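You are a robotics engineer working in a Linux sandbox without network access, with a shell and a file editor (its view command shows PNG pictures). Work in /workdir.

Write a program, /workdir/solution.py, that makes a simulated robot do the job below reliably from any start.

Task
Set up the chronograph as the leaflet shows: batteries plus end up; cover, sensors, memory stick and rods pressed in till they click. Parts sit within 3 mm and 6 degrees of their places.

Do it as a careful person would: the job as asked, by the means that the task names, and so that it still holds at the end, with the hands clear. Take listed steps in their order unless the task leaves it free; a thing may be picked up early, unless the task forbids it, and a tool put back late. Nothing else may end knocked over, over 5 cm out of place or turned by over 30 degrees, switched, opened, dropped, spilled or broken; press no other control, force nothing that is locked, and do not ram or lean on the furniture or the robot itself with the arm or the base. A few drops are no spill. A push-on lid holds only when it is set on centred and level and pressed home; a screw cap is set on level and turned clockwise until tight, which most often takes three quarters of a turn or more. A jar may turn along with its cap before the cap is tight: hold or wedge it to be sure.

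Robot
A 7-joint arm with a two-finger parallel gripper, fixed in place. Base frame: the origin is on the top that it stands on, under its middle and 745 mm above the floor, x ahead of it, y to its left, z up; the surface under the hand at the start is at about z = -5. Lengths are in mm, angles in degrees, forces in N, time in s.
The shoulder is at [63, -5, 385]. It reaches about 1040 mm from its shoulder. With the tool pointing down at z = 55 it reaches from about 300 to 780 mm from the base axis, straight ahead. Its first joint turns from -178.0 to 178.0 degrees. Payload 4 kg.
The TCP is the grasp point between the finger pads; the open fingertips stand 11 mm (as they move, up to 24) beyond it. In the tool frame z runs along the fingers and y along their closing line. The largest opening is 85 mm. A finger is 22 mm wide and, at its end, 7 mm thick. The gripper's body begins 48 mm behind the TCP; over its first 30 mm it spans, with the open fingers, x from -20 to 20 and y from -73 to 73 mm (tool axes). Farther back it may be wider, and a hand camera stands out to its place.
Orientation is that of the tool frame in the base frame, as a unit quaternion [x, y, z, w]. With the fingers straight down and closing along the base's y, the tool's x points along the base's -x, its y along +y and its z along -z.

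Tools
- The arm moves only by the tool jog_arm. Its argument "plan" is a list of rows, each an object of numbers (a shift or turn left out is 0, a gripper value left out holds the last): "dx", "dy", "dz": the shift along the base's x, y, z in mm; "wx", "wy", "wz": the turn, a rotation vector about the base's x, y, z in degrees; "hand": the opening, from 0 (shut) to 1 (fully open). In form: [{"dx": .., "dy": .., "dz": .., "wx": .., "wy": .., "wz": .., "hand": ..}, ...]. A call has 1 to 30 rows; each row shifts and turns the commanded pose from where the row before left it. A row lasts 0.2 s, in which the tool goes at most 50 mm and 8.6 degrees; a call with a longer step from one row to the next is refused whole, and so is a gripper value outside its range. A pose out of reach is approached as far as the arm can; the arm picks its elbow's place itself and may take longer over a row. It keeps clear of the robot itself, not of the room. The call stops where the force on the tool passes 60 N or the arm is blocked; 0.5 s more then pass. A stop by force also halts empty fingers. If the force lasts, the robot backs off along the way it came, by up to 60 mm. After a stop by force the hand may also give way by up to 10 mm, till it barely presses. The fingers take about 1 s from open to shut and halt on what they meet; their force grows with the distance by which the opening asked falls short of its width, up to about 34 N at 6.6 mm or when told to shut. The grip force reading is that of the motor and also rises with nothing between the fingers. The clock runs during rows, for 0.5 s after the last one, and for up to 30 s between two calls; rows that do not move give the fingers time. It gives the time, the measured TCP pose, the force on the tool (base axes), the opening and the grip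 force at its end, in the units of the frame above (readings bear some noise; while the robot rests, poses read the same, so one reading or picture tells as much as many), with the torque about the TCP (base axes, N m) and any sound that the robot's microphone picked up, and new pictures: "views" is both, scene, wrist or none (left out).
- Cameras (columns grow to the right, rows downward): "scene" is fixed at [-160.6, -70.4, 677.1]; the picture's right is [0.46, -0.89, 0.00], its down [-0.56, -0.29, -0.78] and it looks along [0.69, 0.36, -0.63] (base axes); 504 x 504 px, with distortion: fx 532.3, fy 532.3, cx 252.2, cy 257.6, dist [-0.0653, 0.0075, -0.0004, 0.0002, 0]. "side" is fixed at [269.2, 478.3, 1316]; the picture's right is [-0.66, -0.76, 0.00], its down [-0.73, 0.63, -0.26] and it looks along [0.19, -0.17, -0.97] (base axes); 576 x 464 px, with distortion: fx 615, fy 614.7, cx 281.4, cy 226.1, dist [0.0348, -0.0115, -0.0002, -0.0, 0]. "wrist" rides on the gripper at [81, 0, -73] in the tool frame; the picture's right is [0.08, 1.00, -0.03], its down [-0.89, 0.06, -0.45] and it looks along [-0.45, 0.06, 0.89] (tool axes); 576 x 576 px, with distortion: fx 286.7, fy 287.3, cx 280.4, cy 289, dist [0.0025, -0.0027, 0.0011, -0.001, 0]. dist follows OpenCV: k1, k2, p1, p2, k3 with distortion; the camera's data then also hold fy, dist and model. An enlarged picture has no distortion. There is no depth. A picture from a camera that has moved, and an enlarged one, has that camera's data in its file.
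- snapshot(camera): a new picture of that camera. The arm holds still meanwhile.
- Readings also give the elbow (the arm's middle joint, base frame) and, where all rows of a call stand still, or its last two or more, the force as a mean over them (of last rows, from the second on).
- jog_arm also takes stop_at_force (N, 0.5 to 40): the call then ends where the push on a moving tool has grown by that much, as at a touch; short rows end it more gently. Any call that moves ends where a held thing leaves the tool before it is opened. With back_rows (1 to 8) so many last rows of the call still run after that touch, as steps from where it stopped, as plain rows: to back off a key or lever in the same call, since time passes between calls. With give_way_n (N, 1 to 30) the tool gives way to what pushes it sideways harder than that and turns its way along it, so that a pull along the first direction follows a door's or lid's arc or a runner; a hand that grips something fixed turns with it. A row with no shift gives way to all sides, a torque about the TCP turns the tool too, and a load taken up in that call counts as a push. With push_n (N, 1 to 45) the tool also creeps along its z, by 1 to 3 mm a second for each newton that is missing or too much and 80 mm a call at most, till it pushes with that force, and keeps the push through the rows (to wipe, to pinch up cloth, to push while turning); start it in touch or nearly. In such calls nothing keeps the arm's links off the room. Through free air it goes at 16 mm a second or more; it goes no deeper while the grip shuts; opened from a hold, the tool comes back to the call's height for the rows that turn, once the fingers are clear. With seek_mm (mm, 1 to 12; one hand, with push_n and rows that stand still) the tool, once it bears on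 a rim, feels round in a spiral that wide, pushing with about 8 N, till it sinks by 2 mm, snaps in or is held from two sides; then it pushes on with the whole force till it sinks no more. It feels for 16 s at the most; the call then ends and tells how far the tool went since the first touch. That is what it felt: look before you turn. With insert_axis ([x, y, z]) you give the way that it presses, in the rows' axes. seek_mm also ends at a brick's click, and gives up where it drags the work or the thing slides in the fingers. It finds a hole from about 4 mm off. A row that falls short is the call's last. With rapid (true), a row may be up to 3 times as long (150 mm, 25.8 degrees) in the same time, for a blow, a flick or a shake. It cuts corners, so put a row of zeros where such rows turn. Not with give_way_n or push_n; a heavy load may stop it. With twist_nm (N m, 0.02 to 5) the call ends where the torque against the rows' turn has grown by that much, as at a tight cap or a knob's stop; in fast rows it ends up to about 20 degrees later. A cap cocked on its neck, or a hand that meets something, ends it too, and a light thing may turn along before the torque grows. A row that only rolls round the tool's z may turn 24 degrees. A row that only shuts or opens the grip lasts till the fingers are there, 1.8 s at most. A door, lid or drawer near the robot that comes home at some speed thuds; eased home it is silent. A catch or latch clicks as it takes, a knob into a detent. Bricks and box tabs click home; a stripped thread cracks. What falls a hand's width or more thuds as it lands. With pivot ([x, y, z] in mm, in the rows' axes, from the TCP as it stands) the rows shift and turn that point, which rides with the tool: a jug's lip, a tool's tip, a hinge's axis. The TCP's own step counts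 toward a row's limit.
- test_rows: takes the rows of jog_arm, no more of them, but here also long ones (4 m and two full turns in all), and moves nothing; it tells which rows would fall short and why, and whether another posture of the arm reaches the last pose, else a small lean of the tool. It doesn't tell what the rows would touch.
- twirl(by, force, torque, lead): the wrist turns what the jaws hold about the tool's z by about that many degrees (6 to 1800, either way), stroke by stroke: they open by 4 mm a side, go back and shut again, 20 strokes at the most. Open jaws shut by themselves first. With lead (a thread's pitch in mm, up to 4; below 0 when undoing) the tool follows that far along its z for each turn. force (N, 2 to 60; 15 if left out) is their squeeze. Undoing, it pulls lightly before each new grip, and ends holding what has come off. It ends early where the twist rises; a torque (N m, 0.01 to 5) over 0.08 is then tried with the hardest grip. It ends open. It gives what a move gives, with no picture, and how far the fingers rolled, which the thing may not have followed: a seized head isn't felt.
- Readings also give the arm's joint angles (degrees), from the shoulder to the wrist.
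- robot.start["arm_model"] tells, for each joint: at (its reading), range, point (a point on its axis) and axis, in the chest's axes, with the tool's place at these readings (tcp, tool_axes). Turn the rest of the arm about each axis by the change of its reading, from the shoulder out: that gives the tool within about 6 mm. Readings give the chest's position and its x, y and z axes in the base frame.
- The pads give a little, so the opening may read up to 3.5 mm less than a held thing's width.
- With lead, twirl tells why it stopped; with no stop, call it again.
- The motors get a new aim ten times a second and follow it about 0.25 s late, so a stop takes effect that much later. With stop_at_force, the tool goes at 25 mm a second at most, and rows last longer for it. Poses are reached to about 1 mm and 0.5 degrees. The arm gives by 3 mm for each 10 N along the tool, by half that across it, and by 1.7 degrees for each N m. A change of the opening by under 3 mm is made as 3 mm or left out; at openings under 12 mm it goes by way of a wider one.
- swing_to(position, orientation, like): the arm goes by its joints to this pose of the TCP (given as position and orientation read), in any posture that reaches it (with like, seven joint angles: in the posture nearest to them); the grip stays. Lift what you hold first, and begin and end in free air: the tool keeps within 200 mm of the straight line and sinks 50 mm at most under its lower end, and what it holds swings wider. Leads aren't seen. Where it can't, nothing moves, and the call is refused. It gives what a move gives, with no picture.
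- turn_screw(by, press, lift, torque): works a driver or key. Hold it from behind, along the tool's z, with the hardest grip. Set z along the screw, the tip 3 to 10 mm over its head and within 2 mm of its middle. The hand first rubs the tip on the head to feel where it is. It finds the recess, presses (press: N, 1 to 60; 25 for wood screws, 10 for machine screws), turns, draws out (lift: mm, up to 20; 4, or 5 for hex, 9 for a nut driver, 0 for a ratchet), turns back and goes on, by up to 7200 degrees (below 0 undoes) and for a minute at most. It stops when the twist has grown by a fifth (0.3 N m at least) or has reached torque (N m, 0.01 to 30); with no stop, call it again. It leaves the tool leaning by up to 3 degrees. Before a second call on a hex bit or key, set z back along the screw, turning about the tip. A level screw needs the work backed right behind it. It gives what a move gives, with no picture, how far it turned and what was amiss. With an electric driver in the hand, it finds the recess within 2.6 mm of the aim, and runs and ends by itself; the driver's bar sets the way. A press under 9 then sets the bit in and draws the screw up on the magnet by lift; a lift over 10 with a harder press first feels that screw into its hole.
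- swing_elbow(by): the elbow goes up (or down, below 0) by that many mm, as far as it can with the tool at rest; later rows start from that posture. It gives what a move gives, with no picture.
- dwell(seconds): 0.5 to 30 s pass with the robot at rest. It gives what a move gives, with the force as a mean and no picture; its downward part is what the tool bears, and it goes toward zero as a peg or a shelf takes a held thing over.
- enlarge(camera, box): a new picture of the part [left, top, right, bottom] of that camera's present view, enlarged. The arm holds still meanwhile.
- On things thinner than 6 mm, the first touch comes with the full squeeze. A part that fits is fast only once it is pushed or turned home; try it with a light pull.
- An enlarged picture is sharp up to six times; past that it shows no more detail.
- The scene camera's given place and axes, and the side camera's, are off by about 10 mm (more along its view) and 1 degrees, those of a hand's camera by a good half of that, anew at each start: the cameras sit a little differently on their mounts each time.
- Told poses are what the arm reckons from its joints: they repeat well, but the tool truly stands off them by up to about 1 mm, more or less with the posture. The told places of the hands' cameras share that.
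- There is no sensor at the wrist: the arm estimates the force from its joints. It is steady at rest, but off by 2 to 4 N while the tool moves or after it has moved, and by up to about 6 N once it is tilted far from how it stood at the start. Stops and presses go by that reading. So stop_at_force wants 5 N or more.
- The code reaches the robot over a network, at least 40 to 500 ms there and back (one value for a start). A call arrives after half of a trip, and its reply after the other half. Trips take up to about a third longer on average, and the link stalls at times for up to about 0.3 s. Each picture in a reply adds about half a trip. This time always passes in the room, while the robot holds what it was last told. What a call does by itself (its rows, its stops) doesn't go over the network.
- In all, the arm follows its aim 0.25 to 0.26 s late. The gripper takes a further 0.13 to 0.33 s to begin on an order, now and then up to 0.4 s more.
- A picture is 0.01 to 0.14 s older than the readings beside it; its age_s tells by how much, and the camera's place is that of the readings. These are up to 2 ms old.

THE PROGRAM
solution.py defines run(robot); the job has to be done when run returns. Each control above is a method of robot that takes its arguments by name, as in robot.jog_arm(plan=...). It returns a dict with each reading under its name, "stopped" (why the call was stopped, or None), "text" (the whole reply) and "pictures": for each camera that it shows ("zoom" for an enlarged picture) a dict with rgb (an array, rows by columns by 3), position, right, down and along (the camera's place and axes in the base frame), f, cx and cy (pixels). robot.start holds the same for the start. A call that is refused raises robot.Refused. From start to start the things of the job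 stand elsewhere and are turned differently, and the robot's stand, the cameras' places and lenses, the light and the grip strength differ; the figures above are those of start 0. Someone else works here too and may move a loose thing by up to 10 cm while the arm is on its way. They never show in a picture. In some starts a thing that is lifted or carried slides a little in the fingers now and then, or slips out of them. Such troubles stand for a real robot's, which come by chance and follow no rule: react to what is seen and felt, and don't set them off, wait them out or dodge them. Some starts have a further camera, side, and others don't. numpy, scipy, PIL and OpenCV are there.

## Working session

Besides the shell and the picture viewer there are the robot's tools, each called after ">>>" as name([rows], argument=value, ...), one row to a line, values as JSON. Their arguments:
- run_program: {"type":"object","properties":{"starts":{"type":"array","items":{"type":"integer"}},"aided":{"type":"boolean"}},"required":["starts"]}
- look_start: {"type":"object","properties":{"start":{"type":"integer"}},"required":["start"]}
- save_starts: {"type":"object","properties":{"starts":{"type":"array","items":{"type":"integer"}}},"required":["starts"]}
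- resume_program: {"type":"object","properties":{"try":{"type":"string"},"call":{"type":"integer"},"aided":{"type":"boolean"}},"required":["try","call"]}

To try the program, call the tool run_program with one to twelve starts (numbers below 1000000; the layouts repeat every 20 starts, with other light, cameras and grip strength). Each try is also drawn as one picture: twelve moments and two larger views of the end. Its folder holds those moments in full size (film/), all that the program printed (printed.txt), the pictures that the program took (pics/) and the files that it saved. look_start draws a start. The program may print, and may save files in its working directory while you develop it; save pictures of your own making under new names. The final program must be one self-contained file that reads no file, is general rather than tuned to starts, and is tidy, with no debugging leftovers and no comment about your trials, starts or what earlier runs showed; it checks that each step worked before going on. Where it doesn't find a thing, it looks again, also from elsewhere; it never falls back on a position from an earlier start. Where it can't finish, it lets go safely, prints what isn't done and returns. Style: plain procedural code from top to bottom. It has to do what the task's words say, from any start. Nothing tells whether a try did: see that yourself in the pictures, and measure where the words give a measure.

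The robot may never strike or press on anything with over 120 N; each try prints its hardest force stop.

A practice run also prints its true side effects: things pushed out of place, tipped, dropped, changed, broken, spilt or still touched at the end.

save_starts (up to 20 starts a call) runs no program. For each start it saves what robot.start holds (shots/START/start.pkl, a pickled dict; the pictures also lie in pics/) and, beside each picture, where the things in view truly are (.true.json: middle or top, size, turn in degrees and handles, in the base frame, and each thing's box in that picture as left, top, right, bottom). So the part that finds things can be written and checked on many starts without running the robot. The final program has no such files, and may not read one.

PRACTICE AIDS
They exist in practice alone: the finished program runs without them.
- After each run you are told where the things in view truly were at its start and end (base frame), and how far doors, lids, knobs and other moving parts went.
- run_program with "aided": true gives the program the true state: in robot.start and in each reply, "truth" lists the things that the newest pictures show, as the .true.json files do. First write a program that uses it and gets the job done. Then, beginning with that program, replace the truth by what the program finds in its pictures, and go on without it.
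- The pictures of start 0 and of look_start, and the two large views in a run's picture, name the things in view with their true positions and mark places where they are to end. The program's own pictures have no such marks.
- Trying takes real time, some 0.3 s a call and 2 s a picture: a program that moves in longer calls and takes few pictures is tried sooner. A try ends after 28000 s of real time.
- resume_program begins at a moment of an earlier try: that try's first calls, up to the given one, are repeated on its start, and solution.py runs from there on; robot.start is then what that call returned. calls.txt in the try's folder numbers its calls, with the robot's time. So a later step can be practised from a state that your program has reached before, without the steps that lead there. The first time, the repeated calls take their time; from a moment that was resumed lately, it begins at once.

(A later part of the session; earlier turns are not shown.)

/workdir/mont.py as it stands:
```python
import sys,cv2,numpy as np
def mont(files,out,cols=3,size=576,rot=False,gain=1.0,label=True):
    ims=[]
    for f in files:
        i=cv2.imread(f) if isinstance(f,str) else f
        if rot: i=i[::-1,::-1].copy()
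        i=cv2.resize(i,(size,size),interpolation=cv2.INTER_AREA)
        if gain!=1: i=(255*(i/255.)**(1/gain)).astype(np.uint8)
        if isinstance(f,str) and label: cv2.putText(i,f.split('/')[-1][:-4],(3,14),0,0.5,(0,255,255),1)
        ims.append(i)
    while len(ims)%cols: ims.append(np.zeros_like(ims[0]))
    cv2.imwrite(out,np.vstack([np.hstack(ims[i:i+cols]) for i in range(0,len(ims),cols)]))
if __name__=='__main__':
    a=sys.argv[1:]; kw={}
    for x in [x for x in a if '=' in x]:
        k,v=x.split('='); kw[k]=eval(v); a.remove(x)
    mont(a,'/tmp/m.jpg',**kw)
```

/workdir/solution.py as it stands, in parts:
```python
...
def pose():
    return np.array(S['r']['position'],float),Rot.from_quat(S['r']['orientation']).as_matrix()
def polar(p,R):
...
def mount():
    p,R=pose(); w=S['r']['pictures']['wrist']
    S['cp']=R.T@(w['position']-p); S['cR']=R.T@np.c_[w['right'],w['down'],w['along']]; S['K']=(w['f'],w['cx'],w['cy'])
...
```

```bash
cd /workdir; mkdir -p src
cat > src/a_core.py <<'E'
"""Sets up the chronograph: batteries, cover, sensors, memory stick, rods, light screens.

Poses are 4x4 matrices in the base frame (mm, degrees). A thing's frame lies at its middle.
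The kit's measures are nominal ones; its true scale is measured on the chronograph base.
"""
import cv2
import numpy as np
from scipy.spatial import ConvexHull
from scipy.spatial.transform import Rotation

# ---------------------------------------------------------------- the kit and the robot

SIZE = {
    "base": (300, 110, 36), "block": (110, 220, 24), "leaflet": (408, 318, 2),
    "battery": (14, 14, 50), "cover": (97, 35, 31), "green sensor": (30, 36, 30),
    "red sensor": (30, 36, 30), "stick": (18, 9, 46), "rod": (12, 12, 146), "screen": (40, 112, 14),
}
SHOULDER = np.array([60.0, 0.0, 384.7])
UPPER_ARM, FOREARM, HAND = 420.8, 314.4, 309.5
JOINT_LOW = np.array([-168, -40, -168, 14, -165, -112, -162])
JOINT_HIGH = np.array([168, 120, 168, 142, 165, 112, 162])
POLE = np.array([-45.0, 170.0])
STAND = [  # middle and size of the robot's plate, foot and column
    ((15, 43.5, 88), (210, 345, 28)), ((0, 0, 38), (226, 130, 76)), ((0, 0, 38), (130, 226, 76)),
    ((0, 0, 38), (185, 185, 76)), ((60, 0, 270), (96, 96, 340)),
]

job = {}  # what is known right now: the robot, its last readings, the camera, the things


# ---------------------------------------------------------------- poses

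def shift(x=0.0, y=0.0, z=0.0):
    pose = np.eye(4)
    pose[:3, 3] = x, y, z
    return pose


def turn(axis, degrees):
    """A turn about x, y or z; an array of angles gives an array of poses."""
    angle = np.radians(degrees)
    i, j = {"x": (1, 2), "y": (2, 0), "z": (0, 1)}[axis]
    pose = np.tile(np.eye(4), np.shape(angle) + (1, 1))
    pose[..., i, i] = pose[..., j, j] = np.cos(angle)
    pose[..., j, i] = np.sin(angle)
    pose[..., i, j] = -np.sin(angle)
    return pose


def nudge(six):
    """The pose made of a shift and a rotation vector."""
    pose = shift(*six[:3])
    pose[:3, :3] = cv2.Rodrigues(np.radians(np.asarray(six[3:6], float)))[0]
    return pose


def gap(a, b):
    """The shift and the rotation vector, in base axes, that lead from pose a to pose b."""
    rotation = Rotation.from_matrix(b[:3, :3] @ a[:3, :3].T)
    return np.r_[b[:3, 3] - a[:3, 3], rotation.as_rotvec(degrees=True)]


def moved(pose, six):
    """The pose shifted, and turned about its own origin, in base axes."""
    return shift(*pose[:3, 3]) @ nudge(six) @ shift(*-pose[:3, 3]) @ pose


def apply(pose, points):
    return np.asarray(points) @ np.swapaxes(pose[..., :3, :3], -1, -2) + pose[..., None, :3, 3]


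def length(vectors):
    return np.linalg.norm(vectors, axis=-1)


def unit(vectors):
    return vectors / np.maximum(length(vectors), 1e-9)[..., None]


def bearing(vector):
    return np.degrees(np.arctan2(vector[..., 1], vector[..., 0]))


def downward(heading, tilt=0.0):
    """The tool pointing down, its camera toward heading, its fingers swung that way by tilt."""
    return turn("z", heading) @ turn("x", 180) @ turn("y", tilt)


def size_of(kind):
    return np.array(SIZE[kind], float) * (1.0 if kind == "leaflet" else job["scale"])


def things(*kinds):
    return [thing for thing in job["things"] if thing["kind"] in kinds]


E
cat > src/c_fit.py <<'E'
# ---------------------------------------------------------------- pictures

def told_camera(picture):
    pose = shift(*picture["position"])
    pose[:3, :3] = np.c_[picture["right"], picture["down"], picture["along"]]
    return pose


def camera(picture):
    return picture["told"] @ job["camera fix"]


def pixels(picture, points):
    """Where points given in the camera's frame fall in the picture."""
    depth = np.maximum(points[..., 2:], 1.0)
    return picture["f"] * points[..., :2] / depth + [picture["cx"], picture["cy"]]


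def project(picture, points):
    return pixels(picture, apply(np.linalg.inv(camera(picture)), points))


def at_height(picture, pixel, z):
    """The point at height z that is seen at this pixel."""
    pose = camera(picture)
    ray = pose[:3, :3] @ [pixel[0] - picture["cx"], pixel[1] - picture["cy"], picture["f"]]
    return pose[:3, 3] + ray * (z - pose[2, 3]) / min(ray[2], -1e-6)


def take(box):
    """An enlarged picture of this box of the hand camera's view."""
    picture = dict(job["robot"].enlarge(camera="wrist", box=[int(v) for v in box])["pictures"]["zoom"])
    picture["told"] = told_camera(picture)
    job["tool"] = picture["told"] @ np.linalg.inv(job["mount"])
    picture["tool"] = job["tool"]
    picture["hand"] = hand_boxes()
    picture["tone"] = np.log(picture["rgb"].astype(np.float32) + 14)
    picture["slopes"] = {}
    return picture


def zoom(point, radius):
    """A picture of what lies within radius of the point."""
    lens = job["lens"]
    height, width = lens["rgb"].shape[:2]
    seen = apply(np.linalg.inv(job["tool"] @ job["mount"] @ job["camera fix"]), point)[0]
    half = lens["f"] * radius * length(seen) / max(seen[2], 1.0) ** 2
    half = int(np.clip(half, width / 12, min(width, height) / 2))
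    u, v = np.clip(pixels(lens, seen), half, [width - half, height - half]).astype(int)
    return take([u - half, v - half, u + half, v + half])


def sample(image, places):
    flat = places.reshape(-1, places.shape[-2], 2).astype(np.float32)
    values = cv2.remap(image, flat, None, cv2.INTER_LINEAR)
    return values.reshape(places.shape[:-1] + image.shape[2:])


def slopes(picture, blur, places, normals):
    """The colour steps across and along the given edge normals, at these places."""
    blur = 1.5 ** max(0, round(np.log(max(blur, 1.0)) / np.log(1.5)))
    if blur not in picture["slopes"]:
        smooth = cv2.GaussianBlur(picture["tone"], (0, 0), blur)
        picture["slopes"][blur] = [cv2.Sobel(smooth, -1, *order, scale=blur / 3.2) for order in ((1, 0), (0, 1))]
    right, down = (sample(image, places) for image in picture["slopes"][blur])
    x, y = normals[..., :1].astype(np.float32), normals[..., 1:].astype(np.float32)
    return right * x + down * y, down * x - right * y


def hand_boxes():
    """The fingers, the palm and the held part as boxes that hide things from the camera."""
    tool, half, tip = job["tool"], job["opening"] / 2, fingertip(job["opening"])
    boxes = [(tool @ shift(z=-100), np.array([40, 75, 52]), None)]
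    for side in (-1, 1):
        boxes.append((tool @ shift(0, side * (half + 5), tip - 19), np.array([12.5, 6.5, 20.5]), None))
        boxes.append((tool @ shift(0, side * (half + 18), tip - 58), np.array([20, 20, 24]), None))
    if job["held"]:
        boxes.append((tool @ job["in hand"], size_of(job["held"]["kind"]) / 2 + 1.5, job["held"]))
    return boxes


def in_view(picture, points, own=None):
    """Which points lie in the picture with nothing known in front of them, but for the thing own."""
    places = project(picture, points)
    free = np.all((places > 3) & (places < np.array(picture["rgb"].shape[1::-1]) - 4), axis=-1)
    boxes = picture["hand"] + [(thing["pose"], size_of(thing["kind"]) / 2, thing)
                               for thing in job["things"] if thing is not job["held"]]
    eye = camera(picture)[:3, 3]
    for pose, half, thing in boxes:
        if own is None or thing is not own:
            start = (eye - pose[:3, 3]) @ pose[:3, :3]
            way = (points - eye) @ pose[:3, :3] + 1e-9
            low, high = (-half - start) / way, (half - start) / way
            enter, leave = np.minimum(low, high).max(-1), np.maximum(low, high).min(-1)
            free &= (enter > leave) | (leave < 0) | (enter > 1 - 1.0 / length(way))
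    return free


# ---------------------------------------------------------------- the edges that a thing shows
# An edge point is a row: place (3), direction (3), and +1 or -1 where a mark is darker or
# lighter than what surrounds it, else 0.

def line(start, end, count, shade=0):
    start, end = np.array(start, float), np.array(end, float)
    steps = ((np.arange(count) + 0.75) / (count + 0.5))[:, None]
    return np.c_[start + steps * (end - start), np.tile(np.r_[unit(end - start), shade], (count, 1))]


def circle(x, y, z, diameter, count, shade=0):
    angle = np.arange(count) * 2 * np.pi / count
    cos, sin, one = np.cos(angle), np.sin(angle), np.ones(count)
    return np.c_[x + diameter / 2 * cos, y + diameter / 2 * sin, z * one, -sin, cos, 0 * one, shade * one]


def rectangle(x, y, z, long, wide, step, shade=0):
    corners = np.array([[-1, -1, 0], [1, -1, 0], [1, 1, 0], [-1, 1, 0], [-1, -1, 0]])
    corners = corners * [long / 2, wide / 2, 0] + [x, y, z]
    return np.vstack([line(a, b, max(3, int(length(b - a) / step)), shade) for a, b in zip(corners, corners[1:])])


def box_outline(size, rounding, eye, step, z=0.0):
    """The silhouette of a box with rounded edges whose middle lies at height z."""
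    half, axes, middle, rows = np.array(size) / 2, np.eye(3), np.array([0, 0, z]), [np.zeros((0, 7))]
    eye = eye - middle
    for k, i, j in ((0, 1, 2), (1, 2, 0), (2, 0, 1)):
        for a, b in ((1, 1), (1, -1), (-1, 1), (-1, -1)):
            if (a * eye[i] > half[i]) != (b * eye[j] > half[j]):
                core = a * (half[i] - rounding) * axes[i] + b * (half[j] - rounding) * axes[j]
                out = unit((eye - core)[j] * axes[i] - (eye - core)[i] * axes[j])
                edge = middle + core + rounding * out * np.sign(a * out[i] + b * out[j])
                reach = (half[k] - rounding) * axes[k]
                squeeze = np.sqrt(max(0.0, 1 - unit(eye - core)[k] ** 2))
                rows.append(line(edge - reach, edge + reach, int(size[k] * squeeze / step)))
    return np.vstack(rows)


def round_outline(diameter, low, high, eye, count, rims=(True, True)):
    """The two sides of a cylinder, and what shows of its lower and upper rim."""
    radius, away = diameter / 2, length(eye[:2])
    rows = [np.zeros((0, 7))]
    if away > 1.5 * radius:
        for side in (-1, 1):
            x, y = turn("z", bearing(eye) + side * np.degrees(np.arccos(radius / away)))[:2, 0] * radius
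            rows.append(line((x, y, low), (x, y, high), int(count * min(1.0, 2 * away / length(eye)))))
    for z, faces_eye, wanted in ((low, eye[2] < low, rims[0]), (high, eye[2] > high, rims[1])):
        rim = circle(0, 0, z, diameter, 32)
        if wanted:
            rows.append(rim if faces_eye else rim[rim[:, :2] @ eye[:2] > radius * (radius + 0.04 * length(eye))])
    return np.vstack(rows)


BASE_MARKS = np.vstack(
    [circle(x, y, 18, 12.7, 20, 1) for x in (-115, 115) for y in (-38, 38)]
    + [rectangle(x, 0, 18, 30.9, 36.6, 5, 1) for x in (-115, 115)]
    + [rectangle(x, 0, 18.4, 12.2, 36.2, 5) for x in (-140, 140)]
    + [circle(x, 22, 23, 15, 20, 1) for x in (-30, 0, 30)]
    + [rectangle(-25, -32, 18.3, 67.7, 23.2, 4, -1), rectangle(55, -30, 18, 12.6, 5.1, 2, 1),
       rectangle(0, 0, 18, 299.7, 109.8, 9)])
BLOCK_MARKS = np.vstack([circle(27.5, y, 12, 15.4, 20, 1) for y in (-27.5, 27.5, 82.5)])


def outline(kind, eye):
    """The edge points of a thing at its nominal size, seen from eye in its own frame."""
    if kind == "base":
        return BASE_MARKS
    if kind == "block":
        return np.vstack([BLOCK_MARKS, box_outline(SIZE[kind], 0, eye, 9)])
    if kind == "leaflet":
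        return rectangle(0, 0, 0, *SIZE[kind][:2], 12)
    if kind == "battery":
        return np.vstack([round_outline(14, -25, 8, eye, 12, (True, False)),
                          round_outline(14, 8, 23.4, eye, 3, (eye[2] > 8, True))])
    if kind == "rod":
        shaft = round_outline(12, -72, 57, eye, 12)
        behind_pin = (shaft[:, 2] > 56.9) & (shaft[:, :2] @ unit(eye[:2]) < -4) & (length(eye[:2]) > 0.1 * eye[2])
        pin = round_outline(8, 57, 71, eye, 8)
        near_rim = (pin[:, 2] > 70.9) & (pin[:, :2] @ eye[:2] > 16)
        return np.vstack([shaft[~behind_pin], pin[~near_rim]])
    if kind == "stick":
        return box_outline((18, 9, 34), 2.0, eye, 1.5, z=6)
    if kind == "cover":
        return box_outline(SIZE[kind], 1.0, eye, 3.5)
    if kind == "screen":
        holes = [circle(0, y, 7, 9.2, 24, 1) for y in (-38, 38) if eye[2] > 7]
        return np.vstack(holes + [box_outline(SIZE[kind], 1.0, eye, 5)])
    window = [rectangle(0, 0, 15.3, 8, 26, 2, 1)] if unit(eye - [0, 0, 15])[2] > 0.25 else []
    return np.vstack(window + [box_outline(SIZE[kind], 1.5, eye, 3)])


# ---------------------------------------------------------------- fitting edges to pictures

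def stretch(scale):
    return np.diag([scale, scale, scale, 1.0])


def scaled(kind, pose):
    return pose @ stretch(size_of(kind)[0] / SIZE[kind][0])


def seen_edges(picture, thing, view):
    """A thing's visible edge points with their pixels, normals and pixels per mm.

    view leads from the thing's nominal frame to the camera's.
    """
    edges = outline(thing["kind"], np.linalg.inv(view)[:3, 3])
    total = len(edges)
    edges = edges[in_view(picture, apply(camera(picture) @ view, edges[:, :3]), thing)]
    points = apply(view, edges[:, :3])
    places = pixels(picture, points)
    along = unit(pixels(picture, apply(view, edges[:, :3] + 0.1 * edges[:, 3:6])) - places)
    return {"points": edges[:, :3], "shade": edges[:, 6], "places": places, "total": total,
            "normals": np.c_[-along[:, 1], along[:, 0]], "density": picture["f"] / np.maximum(points[:, 2], 1.0)}


def edge_strength(picture, edges, places, blur):
    """How strongly an edge of the expected direction and shade shows at places (point, place, 2)."""
    across, along = slopes(picture, blur, places, edges["normals"][:, None])
    shade = edges["shade"][:, None]
    strength = np.where(shade == 0, length(across), shade * across.sum(-1) / np.sqrt(3))
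    return np.maximum(strength - length(along), 0)


def match_edges(picture, thing, view, span):
    """Adds to the seen edges the strongest step within span mm of each."""
    edges = seen_edges(picture, thing, view)
    if len(edges["points"]) < 4:
        return None
    density = np.median(edges["density"])
    reach = max(span * density, 2.5)
    steps = np.linspace(-reach, reach, 41)
    places = edges["places"][:, None] + steps[:, None] * edges["normals"][:, None]
    strength = edge_strength(picture, edges, places, max(reach / 7, 0.2 * density))
    best = np.argmax(strength * (1 - 0.4 * (steps / reach) ** 2), axis=1)
    peak = strength[np.arange(len(best)), best]
    near = np.abs(steps - steps[best][:, None]) <= max(reach / 4, 1.5)
    share = np.maximum(strength - 0.6 * peak[:, None], 0) * near + 1e-9
    offset = (share * steps).sum(1) / share.sum(1)
    edges["found"] = edges["places"] + offset[:, None] * edges["normals"]
    edges["weight"] = peak ** 2 / (peak ** 2 + 0.12 ** 2) * (best > 0) * (best < 40)
    edges["agrees"] = (np.abs(offset) < max(0.5 * density, 1.0)) & (peak > 0.07)
    return edges


def fit(pictures, thing, views, slack, spans):
    """Finds the numbers x for which views(x), one view a picture, lay a thing's edges on the pictures'.

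    slack tells how far each number may be from 0. Gives x, the share of the visible edge points
    that agree, and the count of those.
    """
    slack = np.array(slack, float)
    x = np.zeros(len(slack))

    def match_all(span):
        matches = [match_edges(picture, thing, view, span) for picture, view in zip(pictures, views(x * slack))]
        return [(index, match) for index, match in enumerate(matches) if match]

    def misses(numbers):
        now = views(numbers * slack)
        return np.concatenate([
            ((pixels(pictures[i], apply(now[i], m["points"])) - m["found"]) * m["normals"]).sum(1) / m["density"]
            for i, m in matches])

    for span in spans:
        matches = match_all(span)
        if not matches:
            return x * slack, 0.0, 0
        weight = np.concatenate([match["weight"] for _, match in matches])
        noise = np.concatenate([np.maximum(span / 4, 0.5 / match["density"]) for _, match in matches])
        miss = misses(x)
        slope = np.array([(misses(x + step) - miss) / 1e-3 for step in 1e-3 * np.eye(len(x))]).T
        change = np.zeros(len(x))
        for _ in range(8):
            trust = weight / (noise ** 2 + (miss + slope @ change) ** 2) / 4
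            change = -np.linalg.solve((slope.T * trust) @ slope + np.eye(len(x)), (slope.T * trust) @ miss + x)
        x = x + change
    agrees = np.concatenate([match["agrees"] for _, match in match_all(1.5)] + [[False]])
    return x * slack, agrees.mean(), int(agrees.sum())


def refine(pictures, thing, pose, slack=(5, 5, 0, 0, 0, 5), spans=(3, 2, 1.2, 0.8)):
    """Fits a thing's pose; slack is that of its shift and turn in base axes."""
    def views(x):
        return [np.linalg.inv(camera(picture)) @ scaled(thing["kind"], moved(pose, x)) for picture in pictures]

    x, share, count = fit(pictures, thing, views, slack, spans)
    return moved(pose, x), share * min(1.0, count / 20)


def slide(picture, thing, pose, span):
    """Shifts a pose on its level, by up to span mm, to where its edges show best. Gives a score too."""
    edges = seen_edges(picture, thing, np.linalg.inv(camera(picture)) @ scaled(thing["kind"], pose))
    if len(edges["points"]) < 12:
        return 0.0, pose
    steps = np.linspace(-span, span, 17) * np.median(edges["density"])
    shifts = np.stack(np.meshgrid(steps, steps), -1).reshape(-1, 2)
    strength = edge_strength(picture, edges, edges["places"][:, None] + shifts, 0.7 * (steps[1] - steps[0]))
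    scores = (strength / (strength + 0.25)).mean(0)
    anchor = apply(scaled(thing["kind"], pose), edges["points"]).mean(0)
    place = at_height(picture, project(picture, anchor)[0] + shifts[np.argmax(scores)], anchor[2])
    return scores.max(), shift(*place - anchor) @ pose


E
cat > dev/dbg.py <<'E'
import pickle,sys,glob,os
sys.path.insert(0,'/workdir')
for f in sorted(glob.glob('/workdir/src/*.py')): exec(compile(open(f).read(),f,'exec'))
from mont import mont
np.set_printoptions(precision=2,suppress=True,linewidth=170)
NAMES={'chronograph base':'base','chronograph parts block':'block','chronograph leaflet':'leaflet','battery':'battery','battery cover':'cover','green sensor':'green sensor','red sensor':'red sensor','memory stick':'stick','screen rod':'rod','light screen':'screen'}
def prep(p):
    p=dict(p); p['told']=told_camera(p); p.setdefault('hand',[]); p['tone']=np.log(p['rgb'].astype(np.float32)+14); p['slopes']={}; return p
def draw(pic,items,gain=1.5):
    im=(255*(pic['rgb'][:,:,::-1]/255.)**(1/gain)).astype(np.uint8).copy()
    for th,pose in items:
        e=seen_edges(pic,th,np.linalg.inv(camera(pic))@scaled(th['kind'],pose))
        for q in e['places']: cv2.circle(im,tuple((q*16).astype(int)),20,(255,0,255),-1,cv2.LINE_AA,4)
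    return im
E
cat > dev/geo5.py <<'E'
exec(open('dev/dbg.py').read())
L=pickle.load(open('runs/004_start0/log.pkl','rb'))
job.update({'scale':.97,'things':[],'held':None,'camera fix':nudge([-1.14,.2,2.6,-.11,-.58,.3])})
o=[]
for tag,kind,c,y in [('battery cover','cover',(323,121,10),-31),('light screen','screen',(467,222,1.5),-15),('green sensor','green sensor',(551,439,9.3),-145),('battery','battery',(349,390,19),0),('stick','stick',(708,260,28.5),-170),('rod','rod',(656,247,69.4),0),('block','block',(663,331,6.3),14)]:
    P=[prep(l['pic']) for l in L if l['tag']==tag]; th={'kind':kind}; T=shift(*c)@turn('z',y)
    for i,p in enumerate(P):
        sc,T1=slide(p,th,T,6); T2,sh=refine([p],th,T1)
        x,s2,_=fit([p],th,lambda x:[np.linalg.inv(camera(p))@scaled(kind,moved(T2,x))@stretch(1+x[6])],(5,5,0,0,0,5,.05),(1,.8,.6))
        print(kind,round(sc,2),T2[:3,3],round(bearing(T2[:3,0]),1),round(sh,2),'scale',round(1+x[6],3))
        if i in(0,2) or kind=='battery' : o.append(draw(p,[(th,T2)]))
def crop(i,k): return cv2.resize(i[k:-k,k:-k],(576,576),interpolation=cv2.INTER_CUBIC)
o[4]=crop(o[4],130);o[5]=crop(o[5],130);o[6]=crop(o[6],170)
mont([o[i] for i in (0,2,5,6,8,9,10,11,13)],'/tmp/m.jpg',cols=3,size=520)
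E
python3 dev/geo5.py
```

```text
cover 0.59 [322.42 120.96  10.  ] -31.4 0.82 scale 0.994
cover 0.76 [322.81 121.09  10.  ] -31.4 0.76 scale 0.992
cover 0.63 [322.98 122.18  10.  ] -31.4 0.5 scale 1.019
screen 0.74 [466.41 222.26   1.5 ] -15.8 0.98 scale 0.997
screen 0.81 [466.06 222.21   1.5 ] -15.8 0.86 scale 0.996
screen 0.79 [466.01 222.57   1.5 ] -15.7 0.85 scale 0.996
green sensor 0.79 [551.05 439.59   9.3 ] -144.9 0.88 scale 0.998
green sensor 0.67 [550.9  439.41   9.3 ] -145.2 0.9 scale 0.992
green sensor 0.78 [550.91 439.74   9.3 ] -144.9 0.89 scale 0.994
battery 0.7 [348.04 391.    19.  ] 0.0 0.91 scale 0.984
battery 0.66 [348.41 390.7   19.  ] 0.0 0.93 scale 0.989
stick 0.7 [708.41 260.31  28.5 ] -170.4 0.97 scale 0.99
stick 0.75 [708.61 260.59  28.5 ] -171.0 0.98 scale 0.997
stick 0.76 [707.96 260.78  28.5 ] -170.4 0.97 scale 0.998
stick 0.75 [707.74 260.64  28.5 ] -170.6 0.98 scale 0.999
rod 0.67 [656.01 247.01  69.4 ] 0.0 0.83 scale 0.995
rod 0.7 [656.32 247.68  69.4 ] 0.0 0.86 scale 0.997
rod 0.64 [655.5  247.84  69.4 ] 0.0 0.81 scale 0.997
rod 0.67 [655.39 247.94  69.4 ] 0.0 0.82 scale 0.999
block 0.51 [663.48 331.63   6.3 ] 13.6 0.74 scale 0.998
block 0.65 [663.76 331.89   6.3 ] 13.5 0.85 scale 0.998
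block 0.7 [663.02 331.97   6.3 ] 13.7 0.92 scale 0.999
block 0.73 [662.82 331.91   6.3 ] 13.6 0.87 scale 0.998
```

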